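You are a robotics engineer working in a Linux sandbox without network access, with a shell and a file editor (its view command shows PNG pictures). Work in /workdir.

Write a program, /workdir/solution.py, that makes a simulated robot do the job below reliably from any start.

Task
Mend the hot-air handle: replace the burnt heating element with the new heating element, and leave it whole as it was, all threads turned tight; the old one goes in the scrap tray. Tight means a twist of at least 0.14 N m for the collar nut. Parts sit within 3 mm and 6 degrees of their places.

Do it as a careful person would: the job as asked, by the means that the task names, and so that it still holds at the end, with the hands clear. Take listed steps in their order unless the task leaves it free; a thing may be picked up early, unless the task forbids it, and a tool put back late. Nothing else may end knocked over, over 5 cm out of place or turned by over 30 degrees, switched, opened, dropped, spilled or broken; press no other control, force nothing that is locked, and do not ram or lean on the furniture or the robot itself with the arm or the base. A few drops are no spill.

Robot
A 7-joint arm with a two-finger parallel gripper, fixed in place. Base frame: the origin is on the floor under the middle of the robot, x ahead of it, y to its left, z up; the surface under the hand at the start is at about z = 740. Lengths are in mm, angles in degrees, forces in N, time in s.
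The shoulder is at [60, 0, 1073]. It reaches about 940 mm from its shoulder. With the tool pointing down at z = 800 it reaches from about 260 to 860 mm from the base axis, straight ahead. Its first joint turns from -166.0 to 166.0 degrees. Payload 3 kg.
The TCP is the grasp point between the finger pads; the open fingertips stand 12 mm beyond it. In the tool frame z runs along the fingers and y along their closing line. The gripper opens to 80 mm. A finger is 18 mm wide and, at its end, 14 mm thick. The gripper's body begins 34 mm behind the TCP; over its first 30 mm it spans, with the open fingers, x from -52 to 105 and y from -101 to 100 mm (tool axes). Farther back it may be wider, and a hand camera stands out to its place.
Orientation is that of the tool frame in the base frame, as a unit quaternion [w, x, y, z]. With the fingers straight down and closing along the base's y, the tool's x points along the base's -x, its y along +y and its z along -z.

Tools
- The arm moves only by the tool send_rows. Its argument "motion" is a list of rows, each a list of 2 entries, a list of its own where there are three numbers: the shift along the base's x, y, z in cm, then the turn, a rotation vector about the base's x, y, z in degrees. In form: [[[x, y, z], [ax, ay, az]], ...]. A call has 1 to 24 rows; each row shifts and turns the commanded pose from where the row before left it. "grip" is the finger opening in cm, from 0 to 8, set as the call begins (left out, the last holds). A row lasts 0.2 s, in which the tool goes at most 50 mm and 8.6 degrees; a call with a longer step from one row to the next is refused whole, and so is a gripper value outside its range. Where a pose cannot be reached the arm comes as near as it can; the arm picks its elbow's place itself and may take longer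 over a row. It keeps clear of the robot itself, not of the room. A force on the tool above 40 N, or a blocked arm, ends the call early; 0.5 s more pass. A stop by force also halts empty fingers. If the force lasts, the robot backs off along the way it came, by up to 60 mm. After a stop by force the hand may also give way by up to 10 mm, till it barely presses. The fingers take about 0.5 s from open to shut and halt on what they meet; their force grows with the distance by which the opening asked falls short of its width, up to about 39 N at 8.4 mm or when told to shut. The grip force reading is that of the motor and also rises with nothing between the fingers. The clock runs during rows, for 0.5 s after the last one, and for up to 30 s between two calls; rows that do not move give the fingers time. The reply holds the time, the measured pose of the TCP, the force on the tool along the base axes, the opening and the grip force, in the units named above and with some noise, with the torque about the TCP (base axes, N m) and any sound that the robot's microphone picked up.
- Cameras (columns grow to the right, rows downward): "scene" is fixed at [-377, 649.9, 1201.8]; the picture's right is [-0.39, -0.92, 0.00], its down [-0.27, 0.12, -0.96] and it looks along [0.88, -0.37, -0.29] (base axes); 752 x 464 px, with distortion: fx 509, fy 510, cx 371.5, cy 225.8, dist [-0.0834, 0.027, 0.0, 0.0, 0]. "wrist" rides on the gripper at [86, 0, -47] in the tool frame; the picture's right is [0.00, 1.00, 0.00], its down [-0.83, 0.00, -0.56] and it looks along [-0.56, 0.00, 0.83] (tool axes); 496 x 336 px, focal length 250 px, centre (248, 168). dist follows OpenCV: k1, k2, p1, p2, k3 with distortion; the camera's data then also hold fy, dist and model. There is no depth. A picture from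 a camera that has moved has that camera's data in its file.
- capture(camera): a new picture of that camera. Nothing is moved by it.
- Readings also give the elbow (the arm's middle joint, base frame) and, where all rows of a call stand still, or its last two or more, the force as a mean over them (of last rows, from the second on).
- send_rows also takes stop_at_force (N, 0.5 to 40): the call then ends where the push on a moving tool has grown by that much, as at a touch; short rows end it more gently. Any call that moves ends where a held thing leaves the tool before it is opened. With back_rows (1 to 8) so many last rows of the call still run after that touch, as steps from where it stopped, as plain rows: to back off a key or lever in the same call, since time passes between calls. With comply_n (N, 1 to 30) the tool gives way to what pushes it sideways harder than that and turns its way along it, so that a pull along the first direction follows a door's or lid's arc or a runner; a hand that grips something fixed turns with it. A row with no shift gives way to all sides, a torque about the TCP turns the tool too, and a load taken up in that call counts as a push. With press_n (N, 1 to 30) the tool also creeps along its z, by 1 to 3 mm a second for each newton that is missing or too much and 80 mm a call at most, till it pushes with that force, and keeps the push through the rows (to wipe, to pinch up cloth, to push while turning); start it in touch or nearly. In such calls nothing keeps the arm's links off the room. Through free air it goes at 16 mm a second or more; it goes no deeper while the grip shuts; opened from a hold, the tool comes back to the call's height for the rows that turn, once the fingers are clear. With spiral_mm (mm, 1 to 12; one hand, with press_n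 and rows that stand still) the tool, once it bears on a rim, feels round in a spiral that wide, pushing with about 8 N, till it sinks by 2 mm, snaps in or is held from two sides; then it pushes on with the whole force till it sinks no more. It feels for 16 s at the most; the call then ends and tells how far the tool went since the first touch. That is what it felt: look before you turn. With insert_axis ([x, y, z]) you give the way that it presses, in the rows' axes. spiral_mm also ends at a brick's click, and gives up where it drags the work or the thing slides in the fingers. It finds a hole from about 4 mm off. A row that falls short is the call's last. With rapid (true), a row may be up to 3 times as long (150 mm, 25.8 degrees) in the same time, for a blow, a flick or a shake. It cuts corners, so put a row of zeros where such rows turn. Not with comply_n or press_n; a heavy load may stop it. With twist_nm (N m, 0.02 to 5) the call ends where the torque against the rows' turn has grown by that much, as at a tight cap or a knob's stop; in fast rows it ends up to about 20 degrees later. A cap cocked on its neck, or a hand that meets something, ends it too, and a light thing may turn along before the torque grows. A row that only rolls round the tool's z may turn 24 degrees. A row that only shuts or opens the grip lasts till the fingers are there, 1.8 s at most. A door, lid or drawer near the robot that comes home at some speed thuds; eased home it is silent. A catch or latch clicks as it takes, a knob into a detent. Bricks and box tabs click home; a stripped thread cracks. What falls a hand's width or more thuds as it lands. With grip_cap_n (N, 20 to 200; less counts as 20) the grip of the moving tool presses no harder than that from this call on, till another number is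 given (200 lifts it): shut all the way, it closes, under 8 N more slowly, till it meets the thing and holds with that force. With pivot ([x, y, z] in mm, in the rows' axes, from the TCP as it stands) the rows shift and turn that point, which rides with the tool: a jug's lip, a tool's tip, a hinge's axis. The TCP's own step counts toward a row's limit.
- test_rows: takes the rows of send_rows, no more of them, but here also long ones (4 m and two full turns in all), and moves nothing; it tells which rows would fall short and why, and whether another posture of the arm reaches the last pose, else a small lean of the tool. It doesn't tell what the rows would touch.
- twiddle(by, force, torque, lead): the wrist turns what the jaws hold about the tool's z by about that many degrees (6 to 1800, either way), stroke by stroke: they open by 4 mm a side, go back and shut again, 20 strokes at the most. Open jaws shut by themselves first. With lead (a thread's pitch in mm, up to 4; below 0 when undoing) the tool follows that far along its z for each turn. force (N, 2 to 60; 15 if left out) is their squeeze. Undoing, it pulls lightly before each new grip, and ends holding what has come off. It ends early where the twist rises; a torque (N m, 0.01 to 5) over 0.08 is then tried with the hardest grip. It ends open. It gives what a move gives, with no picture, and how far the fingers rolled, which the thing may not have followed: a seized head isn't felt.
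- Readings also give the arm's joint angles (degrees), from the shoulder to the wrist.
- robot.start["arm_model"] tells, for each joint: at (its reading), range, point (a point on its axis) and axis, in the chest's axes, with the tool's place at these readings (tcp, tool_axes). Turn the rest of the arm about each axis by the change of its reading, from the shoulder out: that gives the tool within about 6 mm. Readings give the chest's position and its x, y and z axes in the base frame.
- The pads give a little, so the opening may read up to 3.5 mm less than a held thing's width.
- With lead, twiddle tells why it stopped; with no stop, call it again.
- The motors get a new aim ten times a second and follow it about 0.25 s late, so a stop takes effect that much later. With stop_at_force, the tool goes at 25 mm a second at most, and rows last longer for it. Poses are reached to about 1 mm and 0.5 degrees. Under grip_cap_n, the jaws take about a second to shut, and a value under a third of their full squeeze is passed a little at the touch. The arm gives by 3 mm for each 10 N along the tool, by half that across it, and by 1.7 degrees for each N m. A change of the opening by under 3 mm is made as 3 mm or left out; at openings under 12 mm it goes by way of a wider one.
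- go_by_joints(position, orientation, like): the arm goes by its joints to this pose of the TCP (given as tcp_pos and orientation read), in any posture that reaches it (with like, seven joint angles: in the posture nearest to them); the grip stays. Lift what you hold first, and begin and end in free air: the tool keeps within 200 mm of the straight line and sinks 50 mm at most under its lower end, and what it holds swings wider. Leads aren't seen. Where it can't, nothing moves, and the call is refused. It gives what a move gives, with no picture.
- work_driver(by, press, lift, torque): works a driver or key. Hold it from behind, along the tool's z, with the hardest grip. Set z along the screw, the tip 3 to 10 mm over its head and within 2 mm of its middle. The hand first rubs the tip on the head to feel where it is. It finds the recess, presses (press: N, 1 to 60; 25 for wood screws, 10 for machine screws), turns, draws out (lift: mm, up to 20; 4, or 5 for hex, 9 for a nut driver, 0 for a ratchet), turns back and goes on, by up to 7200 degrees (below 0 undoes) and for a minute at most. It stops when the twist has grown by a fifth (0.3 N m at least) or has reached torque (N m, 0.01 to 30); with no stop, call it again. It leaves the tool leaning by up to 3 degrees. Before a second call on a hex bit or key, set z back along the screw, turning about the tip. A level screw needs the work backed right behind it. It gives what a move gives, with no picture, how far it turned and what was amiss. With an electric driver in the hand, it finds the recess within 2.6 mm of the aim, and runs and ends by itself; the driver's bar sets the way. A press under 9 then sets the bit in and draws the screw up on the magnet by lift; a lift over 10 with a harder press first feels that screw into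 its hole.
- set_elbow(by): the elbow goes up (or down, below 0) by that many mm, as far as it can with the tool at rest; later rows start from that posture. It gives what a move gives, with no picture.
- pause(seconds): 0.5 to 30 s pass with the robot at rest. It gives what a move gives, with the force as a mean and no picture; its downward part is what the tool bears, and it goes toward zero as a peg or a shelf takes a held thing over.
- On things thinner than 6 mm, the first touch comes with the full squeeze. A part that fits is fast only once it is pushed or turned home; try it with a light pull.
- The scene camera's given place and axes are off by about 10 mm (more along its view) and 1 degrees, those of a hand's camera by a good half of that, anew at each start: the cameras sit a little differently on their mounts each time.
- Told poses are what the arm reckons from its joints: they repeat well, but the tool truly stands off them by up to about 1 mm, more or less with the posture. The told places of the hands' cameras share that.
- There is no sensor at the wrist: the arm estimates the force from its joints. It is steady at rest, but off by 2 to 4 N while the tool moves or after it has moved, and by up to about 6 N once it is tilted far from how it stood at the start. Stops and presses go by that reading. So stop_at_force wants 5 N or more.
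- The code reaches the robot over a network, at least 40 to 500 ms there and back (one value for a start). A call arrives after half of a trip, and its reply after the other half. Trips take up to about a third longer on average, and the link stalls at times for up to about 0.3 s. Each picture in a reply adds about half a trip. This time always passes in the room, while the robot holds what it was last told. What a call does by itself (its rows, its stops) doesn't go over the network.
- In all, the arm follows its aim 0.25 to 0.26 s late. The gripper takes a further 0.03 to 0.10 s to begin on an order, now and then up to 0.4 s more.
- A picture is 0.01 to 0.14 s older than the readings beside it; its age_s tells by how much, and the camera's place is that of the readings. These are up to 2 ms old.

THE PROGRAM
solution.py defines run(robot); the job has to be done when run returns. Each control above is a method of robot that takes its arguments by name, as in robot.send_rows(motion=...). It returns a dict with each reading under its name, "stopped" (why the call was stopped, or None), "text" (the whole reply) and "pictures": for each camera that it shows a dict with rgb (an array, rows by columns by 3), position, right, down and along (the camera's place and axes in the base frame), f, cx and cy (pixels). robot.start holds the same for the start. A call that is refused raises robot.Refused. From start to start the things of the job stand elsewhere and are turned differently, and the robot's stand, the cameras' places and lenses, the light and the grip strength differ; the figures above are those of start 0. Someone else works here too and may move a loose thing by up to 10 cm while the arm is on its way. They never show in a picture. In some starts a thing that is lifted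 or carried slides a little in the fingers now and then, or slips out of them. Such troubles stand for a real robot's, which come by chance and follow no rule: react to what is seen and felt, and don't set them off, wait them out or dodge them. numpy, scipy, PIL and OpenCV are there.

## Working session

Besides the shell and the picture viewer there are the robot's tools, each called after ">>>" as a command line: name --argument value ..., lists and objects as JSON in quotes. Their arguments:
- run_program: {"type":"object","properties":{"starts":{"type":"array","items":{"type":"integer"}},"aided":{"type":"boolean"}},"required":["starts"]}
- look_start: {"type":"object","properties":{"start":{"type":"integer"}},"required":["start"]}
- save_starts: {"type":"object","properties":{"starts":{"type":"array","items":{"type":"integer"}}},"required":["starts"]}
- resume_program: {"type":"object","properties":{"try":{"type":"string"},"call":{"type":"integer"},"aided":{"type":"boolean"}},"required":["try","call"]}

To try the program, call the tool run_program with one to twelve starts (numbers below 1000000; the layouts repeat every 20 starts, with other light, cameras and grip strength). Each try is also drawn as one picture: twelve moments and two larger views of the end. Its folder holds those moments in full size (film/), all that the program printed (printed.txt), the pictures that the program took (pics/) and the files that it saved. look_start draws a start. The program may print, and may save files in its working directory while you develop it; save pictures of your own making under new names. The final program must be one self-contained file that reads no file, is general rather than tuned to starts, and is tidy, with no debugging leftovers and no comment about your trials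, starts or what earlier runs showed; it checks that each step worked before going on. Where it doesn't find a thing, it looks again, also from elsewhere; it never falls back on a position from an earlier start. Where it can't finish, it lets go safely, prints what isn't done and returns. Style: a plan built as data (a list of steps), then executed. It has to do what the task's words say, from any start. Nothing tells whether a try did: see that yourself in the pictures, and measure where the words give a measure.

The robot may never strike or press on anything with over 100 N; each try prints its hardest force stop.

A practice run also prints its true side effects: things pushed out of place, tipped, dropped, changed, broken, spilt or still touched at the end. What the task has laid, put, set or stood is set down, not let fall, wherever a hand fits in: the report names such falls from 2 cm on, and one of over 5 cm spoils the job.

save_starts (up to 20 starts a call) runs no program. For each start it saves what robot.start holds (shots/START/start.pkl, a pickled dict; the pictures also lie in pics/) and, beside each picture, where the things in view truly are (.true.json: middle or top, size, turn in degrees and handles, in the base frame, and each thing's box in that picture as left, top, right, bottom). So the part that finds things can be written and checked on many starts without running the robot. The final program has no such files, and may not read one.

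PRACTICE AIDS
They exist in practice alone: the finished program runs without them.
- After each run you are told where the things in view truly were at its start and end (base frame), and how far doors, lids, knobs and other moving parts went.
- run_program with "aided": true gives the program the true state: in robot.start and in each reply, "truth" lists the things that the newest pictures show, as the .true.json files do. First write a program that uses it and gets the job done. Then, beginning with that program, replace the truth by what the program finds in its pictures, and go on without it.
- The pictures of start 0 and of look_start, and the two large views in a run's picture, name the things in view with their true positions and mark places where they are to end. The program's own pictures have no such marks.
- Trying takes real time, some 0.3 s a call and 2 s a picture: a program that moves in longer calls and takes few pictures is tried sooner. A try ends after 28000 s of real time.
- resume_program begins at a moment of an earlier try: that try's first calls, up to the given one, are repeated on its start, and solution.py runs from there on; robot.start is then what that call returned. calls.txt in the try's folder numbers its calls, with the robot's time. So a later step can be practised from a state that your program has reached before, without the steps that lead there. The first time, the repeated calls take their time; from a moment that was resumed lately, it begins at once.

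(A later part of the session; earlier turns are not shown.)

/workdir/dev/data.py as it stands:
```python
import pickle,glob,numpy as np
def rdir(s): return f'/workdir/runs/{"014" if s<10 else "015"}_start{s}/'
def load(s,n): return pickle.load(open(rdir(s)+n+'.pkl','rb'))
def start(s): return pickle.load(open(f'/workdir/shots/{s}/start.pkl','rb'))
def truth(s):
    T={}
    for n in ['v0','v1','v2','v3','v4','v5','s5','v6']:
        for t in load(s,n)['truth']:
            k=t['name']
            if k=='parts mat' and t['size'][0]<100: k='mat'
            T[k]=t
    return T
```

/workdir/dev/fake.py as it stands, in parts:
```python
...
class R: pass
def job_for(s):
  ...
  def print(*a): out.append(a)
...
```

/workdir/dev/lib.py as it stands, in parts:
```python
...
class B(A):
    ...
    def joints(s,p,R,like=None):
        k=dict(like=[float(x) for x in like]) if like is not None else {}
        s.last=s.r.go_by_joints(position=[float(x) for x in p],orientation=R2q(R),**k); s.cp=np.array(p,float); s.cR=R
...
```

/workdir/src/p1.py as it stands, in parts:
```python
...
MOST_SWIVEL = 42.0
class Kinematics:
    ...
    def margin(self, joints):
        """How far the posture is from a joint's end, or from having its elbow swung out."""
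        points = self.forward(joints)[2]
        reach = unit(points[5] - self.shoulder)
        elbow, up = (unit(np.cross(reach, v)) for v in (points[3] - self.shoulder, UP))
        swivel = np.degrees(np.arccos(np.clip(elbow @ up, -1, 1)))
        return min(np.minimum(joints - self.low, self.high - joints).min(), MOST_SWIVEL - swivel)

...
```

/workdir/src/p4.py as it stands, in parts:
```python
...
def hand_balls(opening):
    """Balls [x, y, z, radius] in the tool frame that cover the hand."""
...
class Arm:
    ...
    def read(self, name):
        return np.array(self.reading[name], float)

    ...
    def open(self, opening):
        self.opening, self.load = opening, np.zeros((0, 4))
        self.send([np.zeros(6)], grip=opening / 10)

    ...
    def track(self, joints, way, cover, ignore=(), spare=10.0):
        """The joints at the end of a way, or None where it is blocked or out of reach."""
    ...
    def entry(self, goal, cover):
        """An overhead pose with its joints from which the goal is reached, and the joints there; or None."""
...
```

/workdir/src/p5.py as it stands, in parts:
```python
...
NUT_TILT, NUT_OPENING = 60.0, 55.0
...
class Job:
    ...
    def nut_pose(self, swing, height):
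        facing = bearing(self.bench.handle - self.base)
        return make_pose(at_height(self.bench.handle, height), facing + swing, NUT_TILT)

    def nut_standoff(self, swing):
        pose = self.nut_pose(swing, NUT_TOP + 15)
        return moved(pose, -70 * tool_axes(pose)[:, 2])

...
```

```bash
cd /workdir; ls runs | tail -12; ls dev; cat dev/build.sh; cat dev/harness.py 2>/dev/null; cat dev/rep.py dev/ut.py dev/sh.py dev/fake.py
```

```text
018_start0
019_start0
020_start0
021_start0
022_start0
023_start0
024_start0
024_start1
024_start2
024_start3
024_start4
024_start5
build.sh
c1.py
c2.py
c3.py
cal.pkl
d1.py
data.py
e1.py
e2.py
e3.py
e4.py
e5.py
e6.py
e7.py
e8.py
e9.py
f2.py
f3.py
f4.py
fake.py
g1.py
g2.py
g3.py
g4.py
g5.py
g6.py
harness.py
k.py
kin.py
lib.py
m0.png
m1.png
m1.py
m2.png
m2.py
m3.png
mont.py
rep.py
rp.py
s10.png
s12.png
s15.png
s2.png
s5.png
s9.png
sh.py
sift.pkl
t1.py
t2.py
t3.py
t4.py
ut.py
v.png
vis.py
x1.py
x2.py
x3.py
#!/bin/bash
# build.sh [extra.py]: solution.py = sources + harness + extra
cd /workdir; cat src/p1.py src/p2.py src/p3.py src/p4.py src/p5.py dev/harness.py $1 > solution.py; python -m py_compile solution.py


# ======== dev harness
import pickle, os, sys, time, traceback, builtins
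np.set_printoptions(precision=1, suppress=True, linewidth=200)
class Rec:
    def __init__(s, robot, replay=None):
        s.r = robot; s.calls = []; s.replay = replay or []
        s.start = s.replay[0][2] if s.replay else robot.start
        s.calls.append(('start', {}, s.start)); s.Refused = robot.Refused; s.log = open('log.txt', 'w')
    def __getattr__(s, name):
        def f(**k):
            n = len(s.calls)
            if n < len(s.replay):
                assert s.replay[n][0] == name, (n, name, s.replay[n][0])
                r = s.replay[n][2]
            else:
                try: r = getattr(s.r, name)(**k)
                except s.Refused as e:
                    s.log.write(f'{n} {name} REFUSED {e}\n'); raise
            s.calls.append((name, k, r))
            fr = sys._getframe(1); st = []
            while fr and len(st) < 6:
                if fr.f_code.co_name not in ('run', '_run', '<module>', 'send', 'follow'): st.append(fr.f_code.co_name)
                else:
                    if fr.f_code.co_name in ('run', '_run'): break
                fr = fr.f_back
            kk = {a: b for a, b in k.items() if a not in ('motion', 'position', 'orientation', 'like')}
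            if name == 'capture':
                tr = [(t['name'][:12], t['centre'], t['yaw'], t.get('tilt')) for t in r.get('truth') or [] if any(w in t['name'] for w in ('element', 'nut', 'barrel', 'sleeve'))]
                s.log.write(f"{n} PIC {'<'.join(st)} {tr}\n")
            else:
                s.log.write(f"{n} t{r['t']} {'<'.join(st)} {kk} p{r['tcp_pos']} F{r['ft_force']} Tz{r['ft_torque'][2]} w{r['gripper_width']} q{np.int32(r['joint angles'])} {r['stopped'] or ''} {r.get('heard') or ''}\n")
            s.log.flush(); return r
        return f
_run = run
def run(robot):
    replay = pickle.load(open(REPLAY[0] + '/calls.pkl', 'rb'))[:REPLAY[1] + 1] if REPLAY else None
    rec = Rec(robot, replay)
    def pr(*a):
        rec.log.write('## ' + ' '.join(str(x) for x in a) + '\n')
        if a and str(a[0]).startswith(SHOW): builtins.print(*a)
    globals()['print'] = pr
    try: _run(rec)
    except Exception: builtins.print(traceback.format_exc()[-900:])
    finally:
        if hasattr(robot, 'send_rows'): pickle.dump(rec.calls, open('calls.pkl', 'wb'))
REPLAY = None
SHOW = ('Stopped', 'Retry')
"""offline replay of a try's calls through the current sources: rep.py TRY [N]"""
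import sys,pickle,os
d='/workdir/runs/'+sys.argv[1]
src=''.join(open(f'/workdir/src/p{i}.py').read() for i in (1,2,3,4,5))
open('/tmp/all.py','w').write(src); exec(compile(src,'/tmp/all.py','exec'))
np.set_printoptions(precision=2,suppress=True,linewidth=200)
class End(Exception): pass
class Rep:
    class Refused(Exception): pass
    def __init__(s,n=None): s.c=pickle.load(open(d+'/calls.pkl','rb'))[:n]; s.start=s.c[0][2]; s.n=0
    def __getattr__(s,name):
        def f(**k):
            s.n+=1
            if s.n>=len(s.c): raise End
            assert s.c[s.n][0]==name,(s.n,name,s.c[s.n][0]); return s.c[s.n][2]
        return f
_J=Job.__init__
def J(s,r): _J(s,r); globals()['job']=s
Job.__init__=J
def go(n=None):
    global R; R=Rep(n)
    try: run(R)
    except End: pass
if __name__=='__main__':
    go(int(sys.argv[2])+1 if len(sys.argv)>2 and sys.argv[2].isdigit() else None)
    if sys.argv[-1].endswith('.py'): exec(open(sys.argv[-1]).read())
from fake import *
from vis import sheet
np.set_printoptions(precision=2,suppress=True,linewidth=200)
def calls(d): return pickle.load(open(f'/workdir/runs/{d}/calls.pkl','rb'))
def pics(c): return [n for n,x in enumerate(c) if x[0]=='capture']
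def calib(c):
    P=pics(c)[:6]; V=[View(c[n][2]['pictures']['wrist']) for n in P]
    pl=spot_handle(V[0],square_grid(at_height(c[P[3]-1][2]['tcp_pos'],TABLE),60,3)); return calibrate(V,pl)
def vw(c,n,m): return View(c[n][2]['pictures']['wrist'],m)
def draw(v,outl,reach=2,k=5,pad=8):
    im=cv2.resize(v.rgb.astype(np.uint8)[:,:,::-1],None,fx=k,fy=k,interpolation=cv2.INTER_CUBIC); al=[]
    for o in outl:
        px,n,w=v.edges(o,reach)
        for p,q,ww in zip(v.pixels(o.points),px,w):
            if np.abs(p).max()<2000: cv2.circle(im,tuple(np.int32((p+.5)*k)),2,(0,0,255),-1); al.append(p*k)
            if ww>0: cv2.circle(im,tuple(np.int32((q+.5)*k)),1,(255,0,0),-1)
    lo=np.maximum(np.min(al,0)-pad*k,0).astype(int); hi=(np.max(al,0)+pad*k).astype(int); return im[lo[1]:hi[1],lo[0]:hi[0]]
# sh.py TRY cols scale crop n...
from ut import *
c=calls(sys.argv[1]); cols=int(sys.argv[2]); k=float(sys.argv[3]); x0,y0,x1,y1=map(int,sys.argv[4].split(',')) if ',' in sys.argv[4] else (0,0,2000,2000)
ims=[]
for n in map(int,sys.argv[5:]):
    im=list(c[n][2]['pictures'].values())[0]['rgb'][y0:y1,x0:x1,::-1]
    if 'wrist' in c[n][2]['pictures']: im=im[::-1,::-1]
    im=cv2.resize(im,None,fx=k,fy=k,interpolation=cv2.INTER_CUBIC); cv2.putText(im,str(n),(3,14),0,.5,(0,0,255),1); ims.append(im)
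sheet(ims,'/workdir/dev/m0.png',cols,1600)
"""kinematic stand-in for planning tests"""
import sys,pickle; sys.path.insert(0,'/workdir/dev')
from data import *
exec(''.join(open(f'/workdir/src/p{i}.py').read() for i in (1,2,3,4,5)))
warnings.simplefilter('ignore'); np.set_printoptions(precision=0,suppress=True,linewidth=200)
import time
class R: pass
def job_for(s):
    r=R(); r.start=start(s); j=Job(r)
    V=[View(load(s,'v%d'%i)['pic'],CAL[s][:6]) for i in range(6)]; H=at_height(CAL[s][6:8],TABLE); f=bearing(H-j.base)
    j.bench=j.arm.bench=Bench(H,f+wrap(CAL[s][8]-f,90)); j.bench.stand('stack',H,12,NOZZLE_TOP); j.bench.update(V)
    a=j.arm; a.moves=[]
    def nop(*x,**k): return True
    def travel(p): a.pose=p.copy(); a.moves.append(p); a.reading=dict(a.reading,tcp_pos=p[:3])
    a.travel=travel; a.slide=lambda p,*x,**k:(travel(p),True)[1]; a.go=lambda p,*x,**k:travel(p); a.trim=a.look=a.open=nop; j.grip=j.check_hold=nop
    j.touch_down=lambda p,d:(travel(p),True)[1]
    return j
CAL=pickle.load(open('/workdir/dev/cal.pkl','rb'))
if __name__=='__main__':
  out=[]
  import builtins
  def print(*a): out.append(a)
  for s in map(int,sys.argv[1:] or range(20)):
    t=time.time(); j=job_for(s); b=j.bench; o=[s,round(np.linalg.norm(b.handle-j.base))]; L=lambda p:np.r_[(p[:3]-b.handle)@b.axes.T,wrap(p[3]-b.yaw),p[4]]
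    try:
        o.append(j.nut_sweep())
        j.take_off(BARREL,912); j.park(BARREL); o+=['B',L(j.parked_at['barrel'])]
        j.take_off(SLEEVE,909); j.park(SLEEVE); o+=['S',L(j.parked_at['sleeve'])]
        j.take_off(OLD_ELEMENT,861); j.scrap_old_element(); o+=['T',L(out[-1][3])]
        e=truth(s)['new heating element']; c=np.array(e['centre'],float); c[2]=max(c[2],747.5); j.relay_element(c,heading(e['yaw']+90)); g=out[-2]; o+=['G',L(g[1]),round(g[2]),g[3],g[4],'lay',L(g[6])]
    except Trouble as e: o.append(e)
    builtins.print(*o,round(time.time()-t,1))
```

```bash
cd /workdir/runs; for s in 0 4; do echo == $s; tail -n 12 024_start$s/log.txt | cut -c1-230; done; echo == 1; tail -n 14 024_start1/log.txt | cut -c1-250; echo == 5; grep '##' 024_start5/log.txt | cut -c1-200
```

```text
== 0
## pull 0.0 [4.0, 3.4, -7.2]
22 t44.0 slide<unscrew_nut {} p[328.0, 425.4, 859.9] F[3.0, 2.0, 1.8] Tz-0.22 w37.1 q[ 163  -73 -110  107  -18   80 -111]  
23 t45.4 open<unscrew_nut {'grip': 5.5} p[328.0, 425.4, 859.9] F[1.9, -2.9, 1.3] Tz-0.24 w55.1 q[ 163  -73 -110  107  -18   80 -111]  
24 t50.2 slide<go<unscrew_nut {} p[327.5, 424.9, 860.1] F[3.1, 0.4, 3.0] Tz0.16 w55.1 q[ 132  -98 -114  142 -152   29   44]  
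25 t51.9 close<grip<unscrew_nut {'grip': 0, 'grip_cap_n': 30} p[326.7, 424.7, 860.3] F[2.6, 0.7, 3.1] Tz0.13 w37.1 q[ 132  -98 -114  142 -152   29   44]  
26 t54.0 slide<unscrew_nut {} p[327.3, 424.8, 860.4] F[4.8, 1.7, 1.7] Tz-0.1 w37.1 q[ 164  -67 -123  110 -162  -29   66]  
27 t55.0 slide<unscrew_nut {} p[327.3, 424.8, 860.4] F[5.3, 1.8, -6.8] Tz-0.12 w37.1 q[ 164  -67 -123  110 -162  -29   65]  
## pull 0.0 [5.3, 1.8, -6.8]
28 t56.1 slide<unscrew_nut {} p[327.3, 424.7, 860.4] F[5.2, 2.1, 1.7] Tz-0.13 w37.1 q[ 164  -67 -123  110 -162  -29   65]  
29 t57.6 open<unscrew_nut {'grip': 5.5} p[327.2, 424.8, 860.4] F[2.7, -1.3, 1.7] Tz-0.1 w55.1 q[ 164  -67 -123  110 -162  -29   65]  
30 t60.0 slide<go<unscrew_nut {} p[327.6, 423.5, 861.9] F[3.0, 1.1, 2.1] Tz-0.01 w55.1 q[ 132  -98 -112  148 -163   44   61]  
## Stopped: the hand did not get where it was sent (None). Not done: unscrew the collar nut; lift off the barrel with the nut; stand the barrel aside; lift off the sleeve; stand the sleeve aside; pull out the burnt element; lay th
== 4
## pull 0.0 [-1.8, 3.6, -8.6]
99 t227.4 slide<unscrew_nut {} p[325.3, 637.8, 863.3] F[-2.9, 0.9, 0.4] Tz0.03 w36.5 q[  35   71   37   53   15   93 -120]  
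100 t228.8 open<unscrew_nut {'grip': 5.5} p[326.5, 638.0, 863.6] F[0.6, -1.3, -0.3] Tz-0.1 w55.4 q[  35   71   37   53   15   92 -120]  
101 t232.6 slide<go<unscrew_nut {} p[326.9, 637.8, 864.0] F[0.0, -0.2, -0.4] Tz0.11 w55.4 q[   4   91   86  107   61  -30 -150]  
102 t234.5 close<grip<unscrew_nut {'grip': 0, 'grip_cap_n': 30} p[326.6, 638.0, 864.0] F[-0.1, -0.8, -1.0] Tz0.19 w37.0 q[   4   91   86  107   61  -30 -149]  
103 t238.3 slide<unscrew_nut {} p[325.6, 637.8, 864.7] F[-2.5, 2.0, 0.3] Tz0.14 w37.0 q[  35   71   37   53   15   92 -120]  
104 t239.8 slide<unscrew_nut {} p[325.6, 637.6, 867.7] F[-2.3, 1.5, -2.0] Tz0.17 w37.0 q[  35   71   37   54   15   92 -120]  
## pull 3.0 [-2.3, 1.5, -2.0]
105 t241.2 slide<unscrew_nut {} p[325.6, 637.9, 864.6] F[-3.0, 1.1, -0.1] Tz0.15 w37.0 q[  35   71   37   54   15   92 -120]  
106 t242.6 open<leave_nut<unscrew_nut {'grip': 5.5} p[326.4, 637.8, 864.4] F[0.0, -1.4, -1.2] Tz0.01 w55.0 q[  35   71   37   53   15   93 -120]  
107 t244.7 slide<go<leave_nut<unscrew_nut {} p[368.0, 634.7, 902.6] F[2.6, -0.8, -0.5] Tz0.04 w55.0 q[  39   80   39   29   12  107 -116]  
## Stopped: the hand did not get where it was sent (None). Not done: unscrew the collar nut; lift off the barrel with the nut; stand the barrel aside; lift off the sleeve; stand the sleeve aside; pull out the burnt element; lay th
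== 1
## touch [ 0.2  0.4 -1.6] [-1.3, 0.0, 0.5] [368.8 465.9 776.9  48.4 -40. ]
146 t247.0 open<scrap_old_element {'grip': 2.5} p[369.0, 465.3, 775.4] F[-1.0, -0.2, 0.3] Tz0.02 w25.4 q[ 38  53  21  85 -11  84  14]  
147 t248.6 slide<go<rise<scrap_old_element {} p[368.7, 465.1, 835.6] F[-1.8, -1.5, 1.1] Tz-0.19 w25.4 q[37 46 22 87 -9 88 14]  
148 PIC look<scrap_old_element [('steel barrel', [228.0, 341.0, 778.0], -45.0, 0), ('new heating ', [206.0, 676.0, 747.0], -149.0, 90), ('collar nut', [227.0, 341.0, 749.0], -23.0, 0), ('burnt heatin', [365.0, 461.0, 752.0], -42.0, 90)]
149 t250.3 slide<go<travel<look_at<find_holes {} p[280.7, 520.3, 904.3] F[-0.6, 0.5, 1.6] Tz0.05 w25.4 q[ 39  28  28 107  -5  66  24]  
150 PIC look<look_at<find_holes [('steel barrel', [228.0, 341.0, 778.0], -45.0, 0), ('new heating ', [206.0, 676.0, 747.0], -149.0, 90), ('collar nut', [227.0, 341.0, 749.0], -23.0, 0), ('burnt heatin', [365.0, 461.0, 752.0], -42.0, 90)]
## holes 90.15636836315242 0.9
151 t252.7 slide<go<travel<look_at<locate_element<pick_element {} p[214.5, 695.8, 804.6] F[-0.2, -0.9, 1.6] Tz0.14 w25.4 q[ 61  51  20  85 -21  47  43]  
152 PIC look<look_at<locate_element<pick_element [('steel barrel', [228.0, 341.0, 778.0], -45.0, 0), ('new heating ', [206.0, 676.0, 747.0], -149.0, 90), ('collar nut', [227.0, 341.0, 749.0], -23.0, 0)]
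153 t256.0 slide<go<travel<look_at<locate_element<pick_element {} p[201.6, 681.5, 807.9] F[0.0, -0.9, 1.5] Tz0.05 w25.4 q[ 38  53  40 101 -35  26 -26]  
154 PIC look<look_at<locate_element<pick_element [('steel barrel', [228.0, 341.0, 778.0], -45.0, 0), ('new heating ', [206.0, 676.0, 747.0], -149.0, 90), ('collar nut', [227.0, 341.0, 749.0], -23.0, 0)]
## lying [203.6 678.6 747.6 301.3  -0.3   0. ] 7.1 0.93 0.52
## grip [211.3 665.7 756.4 286.3 -30. ] 29.959923324498188 15.0 -15.0 lay [115.  523.2 756.4  -4.4 -30. ]
## Stopped: a place is out of the arm's reach. Not done: pick up the new element; set its pins in the socket; press it home; put the sleeve back; put the barrel back; screw the collar nut tight.
== 5
## pull 0.0 [-0.7, 0.4, -16.3]
## pull 0.0 [-1.7, 1.8, -15.2]
## pull 0.0 [-1.4, 0.5, -11.7]
## pull 0.1 [-1.8, 1.3, -11.0]
## pull 0.0 [-0.5, 0.3, -15.0]
## pull 0.0 [-2.4, 0.7, -9.9]
## pull 0.1 [-1.8, 0.9, -15.0]
## pull 0.0 [-2.4, 2.8, -14.6]
## pull 0.0 [-2.9, 1.6, -12.2]
## pull 0.0 [-2.2, -2.0, -17.0]
## pull 3.5 [-2.8, -2.2, -3.0]
## touch [0.  0.2 0.1] [1.0, -1.2, 0.4]
## touch [ 0.5 -0.5  0.2] [-1.1, -0.6, 0.6]
## touch [-0.7  0.4 -1.5] [-0.1, -0.5, -2.6] [404.7 496.8 776.9  48.4 -40. ]
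## holes 89.74808122584557 1.0
## lying [357.6 667.5 750.2 329.6  -6.4   5. ] 4.28 0.99 0.04
## grip [364.5 663.4 756.4 537.6 -30. ] 37.74957712021108 8.0 28.0 lay [127.8 540.7 756.4 143.6 -30. ]
## lying [121.1 545.6 748.4 -35.8   0.  -10. ] 4.54 0.98 0.14
## lying [121.  545.8 747.7 -35.9  -0.3 -10. ] 4.24 1.0 0.14
## stereo [121.  545.8 747.8 -36.   -0.3 -11.6] 0.9558823529411765
## play 40.791910317829796
## held roll (array([120.8, 545.2, 747.8, -35.8,  -0.3, -14.3]), np.float64(1.0))
## held [120.8 545.2 747.8 -35.8  -0.3 -11.6] 1.0 [-8.4  0.1  3.8] [ 0.7 -0.   0.7] [-0.1 -1.   0.1]
## socket [  0.2   0.  121.3] 0.45088370084283724 0.7875 [298.3 536.8 888.8 213.5  44.6]
## in [-0.6 -0.  -4.4]
## top [0.4 0.1 1.6]
## pressed ['', '', '', '', '', '', '', '', '', 'snap'] [0.4 0.3 0.2]
## in [ 0.   0.4 -8.3]
## seated [0.3 0.4 0.3] ['', '', '', '']
## miss [ 0.4  0.1 -2.1] [0. 0. 0.] [ 0.1 -0.7 -0.4]
## in [-0.2  0.  -7.8]
## seated [-0.5  0.3 -0.1] ['', '', '', '']
## twist 100 -0.02
## twist 200 -0.01
## twist 300 -0.05
## twist 400 -0.04
## twist 500 0.0
## twist 600 -0.03
## twist 700 -0.01
## twist 800 -0.02
## twist 900 -0.04
## twist 1000 -0.04
## twist 1100 0.12
## twist 1200 0.26
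```

```bash
cd /workdir/runs; for s in 0 4; do echo == $s; head -n 34 024_start$s/log.txt | grep -v PIC| cut -c1-230; done; echo; grep -v PIC 024_start5/log.txt | sed -n 8,30p | cut -c1-230
```

```text
== 0
1 t3.2 slide<go<travel<survey_view<find_handle {} p[293.8, 334.0, 1070.3] F[-0.9, -1.4, 0.9] Tz-0.1 w80.1 q[ 43 -24  10 143   5  60  -4]  
3 t6.0 slide<go<travel<survey_view<find_handle {} p[217.0, 459.5, 1050.5] F[-1.4, 0.0, 1.4] Tz-0.08 w80.1 q[ 39 -10  30 132   6  57  64]  
5 t10.3 slide<go<travel<survey_view<find_handle {} p[418.3, 327.5, 1050.0] F[-1.7, -0.5, 1.7] Tz-0.06 w80.1 q[ 37  -9   4 132   1  57 -70]  
7 t12.4 slide<go<travel<survey_view<find_handle {} p[339.2, 427.0, 975.2] F[-1.0, -0.9, 1.5] Tz-0.03 w80.1 q[ 44   1  12 132   0  46 -69]  
9 t15.5 slide<go<travel<survey_view<find_handle {} p[339.4, 426.6, 975.5] F[-0.7, -2.5, 0.8] Tz-0.09 w80.1 q[ 43   0  13 132   0  46   0]  
11 t18.6 slide<go<travel<survey_view<find_handle {} p[339.3, 426.7, 975.5] F[0.7, -0.6, 1.0] Tz0.0 w80.1 q[ 43   0  13 132   0  46  70]  
13 t25.6 slide<go<travel<reach_nut<unscrew_nut {} p[364.6, 377.4, 955.3] F[1.5, -0.8, 2.3] Tz-0.15 w80.1 q[ 135  -34  -99  139   37   44 -122]  
14 t26.9 slide<go<travel<reach_nut<unscrew_nut {} p[363.8, 377.4, 915.3] F[2.6, -0.6, 2.4] Tz0.04 w80.1 q[ 142  -38 -106  139   37   40 -126]  
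15 t28.0 open<reach_nut<unscrew_nut {'grip': 5.5} p[363.8, 377.4, 915.4] F[2.6, -0.5, 2.3] Tz0.04 w55.1 q[ 142  -38 -106  139   37   40 -126]  
16 t32.2 slide<reach_nut<unscrew_nut {'stop_at_force': 12} p[327.8, 425.1, 859.4] F[2.1, -0.3, 1.5] Tz0.05 w55.1 q[ 155  -47 -113  138   38   28 -128]  
17 t35.3 slide<go<unscrew_nut {} p[326.7, 425.3, 859.7] F[1.8, 0.2, 3.1] Tz-0.25 w55.1 q[ 163  -34 -116  141  155   25 -201]  
18 t36.4 trim<unscrew_nut {} p[327.9, 424.9, 859.7] F[2.4, -0.1, 2.8] Tz-0.18 w55.1 q[ 163  -34 -116  141  156   25 -202]  
19 t37.8 close<grip<unscrew_nut {'grip': 0, 'grip_cap_n': 30} p[327.2, 425.2, 859.8] F[-0.3, 1.2, 2.6] Tz-0.21 w37.1 q[ 163  -34 -116  141  156   25 -202]  
20 t41.8 slide<unscrew_nut {} p[328.0, 425.4, 860.0] F[2.3, -1.1, 3.2] Tz-0.22 w37.1 q[ 163  -73 -110  107  -18   80 -111]  
21 t42.9 slide<unscrew_nut {} p[328.0, 425.4, 860.0] F[4.0, 3.4, -7.2] Tz-0.22 w37.1 q[ 163  -73 -110  107  -18   79 -111]  
## pull 0.0 [4.0, 3.4, -7.2]
22 t44.0 slide<unscrew_nut {} p[328.0, 425.4, 859.9] F[3.0, 2.0, 1.8] Tz-0.22 w37.1 q[ 163  -73 -110  107  -18   80 -111]  
23 t45.4 open<unscrew_nut {'grip': 5.5} p[328.0, 425.4, 859.9] F[1.9, -2.9, 1.3] Tz-0.24 w55.1 q[ 163  -73 -110  107  -18   80 -111]  
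24 t50.2 slide<go<unscrew_nut {} p[327.5, 424.9, 860.1] F[3.1, 0.4, 3.0] Tz0.16 w55.1 q[ 132  -98 -114  142 -152   29   44]  
25 t51.9 close<grip<unscrew_nut {'grip': 0, 'grip_cap_n': 30} p[326.7, 424.7, 860.3] F[2.6, 0.7, 3.1] Tz0.13 w37.1 q[ 132  -98 -114  142 -152   29   44]  
26 t54.0 slide<unscrew_nut {} p[327.3, 424.8, 860.4] F[4.8, 1.7, 1.7] Tz-0.1 w37.1 q[ 164  -67 -123  110 -162  -29   66]  
27 t55.0 slide<unscrew_nut {} p[327.3, 424.8, 860.4] F[5.3, 1.8, -6.8] Tz-0.12 w37.1 q[ 164  -67 -123  110 -162  -29   65]  
## pull 0.0 [5.3, 1.8, -6.8]
28 t56.1 slide<unscrew_nut {} p[327.3, 424.7, 860.4] F[5.2, 2.1, 1.7] Tz-0.13 w37.1 q[ 164  -67 -123  110 -162  -29   65]  
29 t57.6 open<unscrew_nut {'grip': 5.5} p[327.2, 424.8, 860.4] F[2.7, -1.3, 1.7] Tz-0.1 w55.1 q[ 164  -67 -123  110 -162  -29   65]  
30 t60.0 slide<go<unscrew_nut {} p[327.6, 423.5, 861.9] F[3.0, 1.1, 2.1] Tz-0.01 w55.1 q[ 132  -98 -112  148 -163   44   61]  
## Stopped: the hand did not get where it was sent (None). Not done: unscrew the collar nut; lift off the barrel with the nut; stand the barrel aside; lift off the sleeve; stand the sleeve aside; pull out the burnt element; lay th
== 4
1 t3.9 slide<go<travel<survey_view<find_handle {} p[292.5, 556.6, 1069.8] F[0.3, 0.0, -1.7] Tz0.1 w79.9 q[ 28  12  42 106  -9  64   6]  
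3 t7.9 slide<go<travel<survey_view<find_handle {} p[205.3, 653.3, 1050.0] F[-0.4, -0.9, 2.3] Tz-0.02 w79.9 q[ 49  26  34  90 -15  68  74]  
5 t13.1 slide<go<travel<survey_view<find_handle {} p[426.8, 559.8, 1050.4] F[0.3, -1.0, -2.0] Tz0.03 w79.9 q[ 18  30  47  90 -23  70 -51]  
7 t16.3 slide<go<travel<survey_view<find_handle {} p[331.0, 643.3, 974.7] F[-0.1, -1.6, 0.5] Tz0.19 w79.9 q[ 31  40  46  86 -31  65 -52]  
9 t20.4 slide<go<travel<survey_view<find_handle {} p[331.0, 642.9, 975.0] F[1.6, -0.4, 1.6] Tz0.15 w79.9 q[ 40  35  34  87 -21  62  12]  
11 t24.5 slide<go<travel<survey_view<find_handle {} p[331.7, 642.4, 975.5] F[1.0, -0.8, -1.0] Tz0.05 w79.9 q[ 48  33  23  87 -14  61  78]  
13 t28.4 slide<go<travel<reach_nut<unscrew_nut {} p[324.5, 626.3, 1070.3] F[0.6, 0.5, 0.5] Tz0.09 w79.9 q[ 47  25  24  85 -11  71  76]  
14 t33.3 change_posture<travel<reach_nut<unscrew_nut {} p[371.3, 596.3, 1069.9] F[0.2, 0.5, -1.2] Tz0.16 w79.9 q[ 61  22   0  88   0  69 -74]  
15 t36.5 slide<go<travel<reach_nut<unscrew_nut {} p[371.5, 597.2, 915.3] F[-0.4, -1.3, -0.9] Tz0.08 w79.9 q[  35   37   17   99   60   60 -127]  
16 t37.9 open<reach_nut<unscrew_nut {'grip': 5.5} p[371.3, 597.2, 915.1] F[-0.3, -1.3, -0.9] Tz0.09 w55.0 q[  35   37   17   99   60   60 -127]  
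17 t42.5 slide<reach_nut<unscrew_nut {'stop_at_force': 12} p[326.7, 637.7, 859.8] F[1.3, -0.2, 0.9] Tz0.26 w55.0 q[  39   44   20   96   62   53 -129]  
18 t44.9 slide<go<unscrew_nut {} p[326.7, 637.4, 859.1] F[-0.7, -0.2, 0.7] Tz0.06 w55.0 q[  40   39   27  106  118   21 -154]  
19 t46.3 trim<unscrew_nut {} p[326.6, 637.7, 860.3] F[-1.4, -0.7, 0.9] Tz-0.04 w55.0 q[  39   38   27  106  118   22 -154]  
20 t48.1 close<grip<unscrew_nut {'grip': 0, 'grip_cap_n': 30} p[326.5, 637.7, 860.2] F[-1.5, -0.6, 0.9] Tz-0.06 w36.7 q[  39   38   27  106  118   22 -154]  
21 t51.8 slide<unscrew_nut {} p[326.6, 637.8, 860.6] F[1.4, 2.5, 0.0] Tz0.0 w36.7 q[  44   67   18   53   31   95 -126]  
22 t53.3 slide<unscrew_nut {} p[326.6, 637.8, 860.6] F[3.1, 5.2, -8.8] Tz0.0 w36.7 q[  44   67   18   53   31   95 -126]  
## pull 0.0 [3.1, 5.2, -8.8]
23 t54.7 slide<unscrew_nut {} p[326.6, 637.9, 860.6] F[1.9, 2.5, -0.4] Tz-0.01 w36.7 q[  44   67   18   52   31   95 -126]  
24 t56.2 open<unscrew_nut {'grip': 5.5} p[326.8, 637.7, 859.5] F[1.8, -0.1, -1.8] Tz0.21 w54.7 q[  44   67   18   53   31   95 -127]  
25 t59.9 slide<go<unscrew_nut {} p[326.9, 637.5, 859.9] F[-1.0, -0.5, 0.8] Tz-0.02 w54.7 q[  37   39   30  106  117   20 -154]  
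26 t61.9 close<grip<unscrew_nut {'grip': 0, 'grip_cap_n': 30} p[326.7, 637.5, 859.8] F[-0.4, -0.1, 0.6] Tz0.06 w37.2 q[  37   39   30  106  118   20 -155]  
27 t65.5 slide<unscrew_nut {} p[327.0, 637.7, 860.1] F[1.7, 2.1, 1.0] Tz0.07 w37.0 q[  43   68   20   52   30   95 -126]  
28 t67.0 slide<unscrew_nut {} p[327.0, 637.7, 860.1] F[2.4, 3.2, -6.2] Tz0.08 w37.0 q[  43   67   20   53   30   95 -126]  
## pull 0.0 [2.4, 3.2, -6.2]
29 t68.4 slide<unscrew_nut {} p[327.0, 637.7, 860.1] F[1.7, 1.0, 0.6] Tz0.04 w37.0 q[  43   68   20   52   30   95 -126]  
30 t69.9 open<unscrew_nut {'grip': 5.5} p[327.0, 637.7, 860.1] F[0.8, -0.8, -0.4] Tz0.07 w55.0 q[  43   67   20   53   30   95 -126]  
31 t73.5 slide<go<unscrew_nut {} p[326.3, 638.0, 860.2] F[-0.1, -0.7, -0.2] Tz0.23 w55.0 q[  35   40   33  105  117   18 -156]  
32 t75.3 close<grip<unscrew_nut {'grip': 0, 'grip_cap_n': 30} p[326.5, 637.8, 860.2] F[-0.4, -1.2, 0.0] Tz0.09 w36.5 q[  35   40   33  105  117   18 -156]  

14 t27.3 slide<go<travel<reach_nut<unscrew_nut {} p[335.2, 490.2, 1006.1] F[-4.1, -2.7, -0.5] Tz-0.35 w79.9 q[  31   11   14  122   64   68 -129]  
15 t28.8 slide<go<travel<reach_nut<unscrew_nut {} p[334.8, 490.7, 915.4] F[-4.2, -1.1, -0.3] Tz-0.41 w79.9 q[  34   22   11  122   67   63 -138]  
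16 t29.9 open<reach_nut<unscrew_nut {'grip': 5.5} p[334.8, 490.7, 915.4] F[-4.2, -1.1, -0.3] Tz-0.41 w55.1 q[  34   21   11  122   67   63 -138]  
17 t34.1 slide<reach_nut<unscrew_nut {'stop_at_force': 12} p[290.9, 531.9, 859.4] F[-2.7, -0.8, -1.2] Tz0.0 w55.1 q[  38   29   15  119   72   55 -142]  
18 t36.6 slide<go<unscrew_nut {} p[290.8, 532.4, 860.3] F[-1.7, 1.0, 3.0] Tz-0.39 w55.1 q[  45   22   18  130  145   32 -168]  
19 t37.7 trim<unscrew_nut {} p[290.9, 532.5, 859.1] F[-1.9, 0.7, 3.2] Tz-0.4 w55.1 q[  45   22   18  130  146   32 -169]  
20 t39.3 close<grip<unscrew_nut {'grip': 0, 'grip_cap_n': 30} p[291.0, 532.5, 859.1] F[-1.7, 0.7, 3.1] Tz-0.4 w36.5 q[  45   22   18  130  146   32 -169]  
21 t43.2 slide<unscrew_nut {} p[290.9, 531.8, 859.7] F[-4.5, -1.5, -2.5] Tz-0.25 w36.5 q[  42   48   14   85   30   92 -142]  
22 t44.3 slide<unscrew_nut {} p[290.9, 531.8, 859.7] F[-0.7, 0.4, -16.3] Tz-0.26 w36.5 q[  43   47   12   86   31   92 -143]  
## pull 0.0 [-0.7, 0.4, -16.3]
23 t45.3 slide<unscrew_nut {} p[290.8, 531.8, 859.7] F[-2.0, -5.1, -2.5] Tz-0.28 w36.5 q[  43   48   12   85   31   92 -143]  
24 t46.4 open<unscrew_nut {'grip': 5.5} p[290.6, 532.2, 860.4] F[-2.7, -1.4, -2.8] Tz-0.21 w55.4 q[  43   48   12   85   31   92 -143]  
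25 t50.3 slide<go<unscrew_nut {} p[291.0, 531.8, 860.5] F[-1.0, 0.4, 2.9] Tz-0.29 w55.4 q[  43   22   20  129  146   30 -169]  
26 t51.4 trim<unscrew_nut {} p[291.0, 532.0, 859.5] F[-1.3, 0.9, 2.1] Tz-0.21 w55.4 q[  43   22   19  130  146   31 -169]  
27 t52.9 close<grip<unscrew_nut {'grip': 0, 'grip_cap_n': 30} p[291.0, 532.0, 859.7] F[-1.3, 0.9, 2.1] Tz-0.2 w37.0 q[  43   22   19  130  146   31 -170]  
28 t56.8 slide<unscrew_nut {} p[290.8, 531.8, 860.2] F[-4.7, -2.5, -3.8] Tz0.08 w37.0 q[  42   48   14   85   30   91 -142]  
29 t57.9 slide<unscrew_nut {} p[290.8, 531.8, 860.2] F[-1.7, 1.8, -15.2] Tz0.09 w37.0 q[  42   48   14   86   30   91 -142]  
## pull 0.0 [-1.7, 1.8, -15.2]
30 t59.7 slide<unscrew_nut {} p[290.8, 531.8, 860.2] F[-1.4, -1.0, -3.8] Tz0.08 w37.0 q[  42   48   14   86   31   91 -142]  
31 t61.6 open<unscrew_nut {'grip': 5.5} p[291.4, 532.1, 860.6] F[-2.8, -1.9, -3.7] Tz0.02 w55.1 q[  42   48   14   85   30   92 -142]  
32 t65.5 slide<go<unscrew_nut {} p[291.3, 532.4, 860.2] F[-2.1, 1.3, 3.1] Tz-0.2 w55.1 q[  41   23   21  129  146   30 -170]  
33 t66.5 trim<unscrew_nut {} p[291.1, 532.0, 860.6] F[-1.3, 1.1, 2.8] Tz-0.11 w55.1 q[  41   23   21  130  146   31 -170]  
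34 t68.1 close<grip<unscrew_nut {'grip': 0, 'grip_cap_n': 30} p[291.0, 532.0, 860.6] F[-1.4, 1.0, 2.8] Tz-0.11 w37.0 q[  41   23   21  130  146   31 -170]  
```

```bash
cd /workdir/runs; for s in 2 3; do echo == $s; grep -E '##|PIC' 024_start$s/log.txt | sed -n '/holes/,$p' | grep -v '## miss' | sed -E "s/\('(steel|collar|burnt|mica|insul)[^)]*\),? ?//g" | cut -c1-230; grep '## miss' 024_start$s/log.txt | head -12; done
```

```text
== 2
150 PIC look<look_at<find_holes [('new heating ', [314.0, 636.0, 747.0], 89.0, 90), ]
## holes 89.91191990168764 1.0
152 PIC look<look_at<locate_element<pick_element [('new heating ', [314.0, 636.0, 747.0], 89.0, 90), ]
156 PIC look<look_at<locate_element<pick_element [('new heating ', [314.0, 636.0, 747.0], 89.0, 90), ]
## lying [317.9 635.5 747.8 179.2   0.5   0. ] 5.68 0.95 0.18
## grip [317.9 635.5 753.5 179.2   0. ] 23.0 0.0 0.0 lay [ 86.  580.2 753.5  -2.6   0. ]
161 PIC look<come_down<relay_element<pick_element [('new heating ', [314.0, 636.0, 747.0], 89.0, 90), ]
165 PIC look<relay_element<pick_element [('new heating ', [314.0, 636.0, 747.0], 89.0, 90), ]
171 PIC look<relay_element<pick_element [('new heating ', [89.0, 580.0, 787.0], -93.0, 90), ]
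177 PIC look<look_at<locate_element<pick_element [('new heating ', [89.0, 580.0, 747.0], -92.0, 90), ]
179 PIC look<look_at<locate_element<pick_element [('new heating ', [89.0, 580.0, 747.0], -92.0, 90), ]
## lying [ 85.7 579.8 747.6  -2.3  -0.3   5. ] 3.55 1.0 0.13
181 PIC look<measure_element<pick_element [('new heating ', [89.0, 580.0, 747.0], -92.0, 90), ]
183 PIC look<measure_element<pick_element [('new heating ', [89.0, 580.0, 747.0], -92.0, 90), ]
## lying [ 85.9 579.9 747.2  -2.4  -0.2   0. ] 4.15 1.0 0.16
## stereo [ 85.9 579.9 747.2  -2.4  -0.2   2.6] 0.9926470588235294
## play 36.99744523234476
186 PIC look<come_down<pick_element [('new heating ', [89.0, 580.0, 747.0], -92.0, 90), ]
189 PIC look<pick_element [('new heating ', [89.0, 580.0, 747.0], -92.0, 90), ]
## held roll (array([ 86. , 579.4, 747.2,  -2.2,  -0.2,   1.1]), np.float64(0.9761904761904762))
## held [ 86.  579.4 747.2  -2.2  -0.2   2.6] 0.9761904761904762 [-8.8  0.4  3.4] [ 0.7 -0.   0.7] [ 0. -1. -0.]
191 PIC look<pick_element [('new heating ', [89.0, 580.0, 787.0], -92.0, 90), ]
194 PIC look<plug_element [('new heating ', [277.0, 546.0, 923.0], -52.0, 2), ]
196 PIC look<plug_element [('new heating ', [232.0, 587.0, 923.0], -52.0, 2), ]
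## socket [ -0.1  -0.3 121.2] -0.7490306257746795 0.7 [261.3 573.5 888.2 227.7  44.8]
199 PIC look<plug_element [('new heating ', [254.0, 566.0, 894.0], -52.0, 2), ]
## Stopped: the pins did not find their holes. Not done: set its pins in the socket; press it home; put the sleeve back; put the barrel back; screw the collar nut tight.
## miss [ 0.3 -0.6  0.5] [-0. -0.  0.] [ 0.5 -0.1 -0.2]
## miss [-0.9  0.1  0.2] [-0.   0.1  0. ] [-0.7  0.4 -0.3]
## miss [ 0.4 -0.5  0.5] [-0.   0.1  0. ] [ 0.3 -0.4 -0. ]
## miss [-0.8  0.   0.2] [-0.   0.1  0. ] [-0.8  0.2 -0.3]
## miss [ 0.7  0.5 -1.1] [-0.   0.1  0. ] [ 0.1  0.5 -0.4]
## miss [-0.1 -0.8  0.2] [-0.   0.1  0. ] [-0.6 -0.7 -0.3]
## miss [ 0.6  0.3 -1. ] [-0.   0.1  0. ] [ 0.4  0.5 -0.4]
## miss [ 0.6  0.3 -1.1] [-0.   0.1  0. ] [ 0.4  0.6 -0.3]
## miss [-0.8 -0.7  0.2] [-0.1  0.1  0. ] [-0.4  0.3 -0.3]
## miss [ 0.1 -0.4  0.5] [-0.1  0.1  0. ] [ 0.2 -0.2 -0.3]
## miss [ 0.1  0.5 -1.1] [-0.1  0.3  0. ] [ 0.1  0.7 -0.2]
## miss [-0.8 -0.7  0.5] [-0.2  0.1  0. ] [-0.7 -0.4 -0.4]
== 3
153 PIC look<look_at<find_holes [('new heating ', [277.0, 635.0, 747.0], 138.0, 90), ]
## holes 90.53018309972714 1.0
155 PIC look<look_at<locate_element<pick_element [('new heating ', [277.0, 635.0, 747.0], 138.0, 90), ]
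159 PIC look<look_at<locate_element<pick_element [('new heating ', [277.0, 635.0, 747.0], 138.0, 90), ]
## lying [280.1 637.6 747.5 227.9  -0.    0. ] 5.98 0.92 0.3
## grip [280.1 637.6 753.5 407.9   0. ] 23.0 0.0 0.0 lay [ 86.8 510.2 753.5 177.    0. ]
164 PIC look<come_down<relay_element<pick_element [('new heating ', [277.0, 635.0, 747.0], 138.0, 90), ]
167 PIC look<relay_element<pick_element [('new heating ', [277.0, 635.0, 747.0], 138.0, 90), ]
172 PIC look<relay_element<pick_element [('new heating ', [90.0, 510.0, 787.0], -93.0, 90), ]
178 PIC look<look_at<locate_element<pick_element [('new heating ', [90.0, 510.0, 747.0], -93.0, 90), ]
180 PIC look<look_at<locate_element<pick_element [('new heating ', [90.0, 510.0, 747.0], -93.0, 90), ]
## lying [ 87.3 510.3 748.   -3.2   0.5   0. ] 4.26 0.99 0.28
182 PIC look<measure_element<pick_element [('new heating ', [90.0, 510.0, 747.0], -93.0, 90), ]
184 PIC look<measure_element<pick_element [('new heating ', [90.0, 510.0, 747.0], -93.0, 90), ]
## lying [ 87.4 510.4 747.3  -3.1   0.3   0. ] 4.67 0.98 0.09
## stereo [ 87.4 510.4 747.3  -3.1   0.   -0.6] 0.9558823529411765
## play 41.895752437838944
187 PIC look<come_down<pick_element [('new heating ', [90.0, 510.0, 747.0], -93.0, 90), ]
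191 PIC look<pick_element [('new heating ', [90.0, 510.0, 748.0], -93.0, 90), ]
## held roll (array([ 87.5, 510.6, 747.3,  -3.1,   0. ,  -0.5]), np.float64(1.0))
## held [ 87.5 510.6 747.3  -3.1   0.   -0.6] 1.0 [-8.7 -0.1  3.8] [0.7 0.  0.7] [-0. -1.  0.]
193 PIC look<pick_element [('new heating ', [91.0, 510.0, 788.0], -93.0, 90), ]
196 PIC look<plug_element [('new heating ', [277.0, 475.0, 924.0], -39.0, 0), ]
198 PIC look<plug_element [('new heating ', [235.0, 518.0, 924.0], -38.0, 0), ]
## socket [ -0.7  -0.4 121. ] -0.6431076661111206 0.725 [262.6 502.4 888.6 225.2  44.7]
201 PIC look<plug_element [('new heating ', [255.0, 496.0, 895.0], -38.0, 0), ]
## Stopped: the pins did not find their holes. Not done: set its pins in the socket; press it home; put the sleeve back; put the barrel back; screw the collar nut tight.
## miss [ 0.3  0.5 -1.5] [-0. -0.  0.] [0.3 0.5 0.2]
## miss [-1.1 -1.4 -0.1] [-0. -0.  0.] [-0.4 -0.8  0. ]
## miss [ 0.2  0.5 -1.6] [-0. -0.  0.] [-0.1  0.2  0.1]
## miss [ 0.1 -0.7 -0.2] [-0. -0.  0.] [ 0.3 -0.5  0.1]
## miss [ 0.1  0.6 -1.5] [-0.1 -0.   0. ] [ 0.5  0.4 -0.1]
## miss [-0.6 -0.3 -0.1] [-0.1 -0.   0. ] [-0.4 -0.2  0.2]
## miss [-0.3 -0.4  0. ] [ 0.1 -0.   0. ] [-0.4 -0.3  0.3]
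## miss [ 0.5  0.4 -1.5] [ 0.3 -0.   0. ] [-0.3  0.  -0.2]
## miss [ 0.3  0.2 -1.5] [ 0.3 -0.   0. ] [0.  0.6 0.4]
## miss [ 0.7  0.1 -1.4] [-0.3  0.3  0. ] [0.3 0.  0. ]
## miss [-0.4  0.5 -0.9] [-0.3  0.3  0. ] [-0.6  0.3 -0.6]
## miss [-0.2 -1.2 -0.2] [ 0.7 -0.4  0. ] [-1.1  0.   0.5]
```

```bash
cd /workdir; python - <<'E'
import re
s=open('src/p1.py').read()
s=s.replace('''        """How far the posture is from a joint's end, or from having its elbow swung out."""''','''        """How far the posture is from a joint's end, from a straight wrist, or from an elbow swung out."""''')
s=s.replace("return min(np.minimum(joints - self.low, self.high - joints).min(), MOST_SWIVEL - swivel)","return min(np.minimum(joints - self.low, self.high - joints).min(), abs(joints[5]) - 8, MOST_SWIVEL - swivel)")
open('src/p1.py','w').write(s)
E
cat > dev/h1.py <<'E'
from fake import *
for s in range(20):
    j=job_for(s); a=j.arm; cover=hand_balls(NUT_OPENING); o=[]
    for mid in (80,):
        way=[j.nut_standoff(mid), j.nut_pose(mid,860)]
        e=a.entry(way[0],cover)
        if e is None: o.append('none'); continue
        q0=a.track(e[2],way,cover,('grip','stack'),0)
        for sw in (20,30,40,50,110,120,130,140):
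            q=a.track(q0,[way[1],j.nut_pose(sw,860)],cover,('grip','stack'),0)
            o.append(f'{sw}:'+('--' if q is None else f'{a.kinematics.margin(q):.0f}({q[5]:.0f})'))
    print(s,round(np.linalg.norm(j.bench.handle-j.base)),*o)
E
cd dev; python h1.py
```

```text
0 502 20:17(41) 30:29(44) 40:30(48) 50:33(53) 110:39(86) 120:39(91) 130:39(96) 140:39(100)
1 533 20:18(38) 30:33(41) 40:36(45) 50:38(50) 110:41(86) 120:41(92) 130:42(98) 140:42(103)
2 600 20:19(31) 30:26(34) 40:31(39) 50:36(45) 110:37(88) 120:36(96) 130:35(104) 140:31(112)
3 534 20:18(38) 30:33(41) 40:36(45) 50:38(50) 110:41(86) 120:41(92) 130:42(98) 140:42(103)
4 691 20:11(19) 30:13(21) 40:20(28) 50:26(36) 110:25(96) 120:-- 130:-- 140:--
5 580 20:19(33) 30:29(37) 40:33(41) 50:38(46) 110:39(87) 120:38(94) 130:38(102) 140:37(109)
6 477 20:17(43) 30:24(46) 40:26(50) 50:29(54) 110:37(85) 120:37(90) 130:37(95) 140:37(99)
7 660 20:15(23) 30:18(26) 40:24(32) 50:30(39) 110:30(92) 120:25(103) 130:-- 140:--
8 455 20:17(44) 30:21(47) 40:22(51) 50:25(55) 110:36(85) 120:35(90) 130:35(94) 140:36(97)
9 627 20:20(28) 30:23(31) 40:28(36) 50:34(42) 110:34(89) 120:33(98) 130:29(108) 140:8(121)
10 556 20:18(36) 30:31(39) 40:35(43) 50:40(49) 110:41(86) 120:41(93) 130:40(99) 140:39(105)
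11 600 20:19(31) 30:26(34) 40:31(39) 50:36(45) 110:37(88) 120:36(96) 130:35(104) 140:30(112)
12 563 20:18(35) 30:30(38) 40:35(43) 50:39(48) 110:40(87) 120:40(93) 130:39(100) 140:39(106)
13 674 20:13(21) 30:16(24) 40:22(30) 50:28(37) 110:29(93) 120:14(107) 130:-- 140:--
14 627 20:20(28) 30:23(31) 40:28(36) 50:33(42) 110:34(89) 120:33(98) 130:28(108) 140:8(121)
15 496 20:17(41) 30:28(44) 40:29(48) 50:32(53) 110:38(86) 120:38(91) 130:39(96) 140:39(100)
16 501 20:17(41) 30:29(44) 40:30(48) 50:33(53) 110:39(86) 120:39(91) 130:39(96) 140:39(100)
17 675 20:13(21) 30:16(24) 40:22(30) 50:28(37) 110:29(94) 120:13(107) 130:-- 140:--
18 612 20:20(30) 30:25(33) 40:30(38) 50:35(43) 110:36(88) 120:35(97) 130:34(105) 140:23(115)
19 611 20:20(30) 30:25(33) 40:30(38) 50:35(43) 110:36(88) 120:35(97) 130:34(105) 140:24(115)
```

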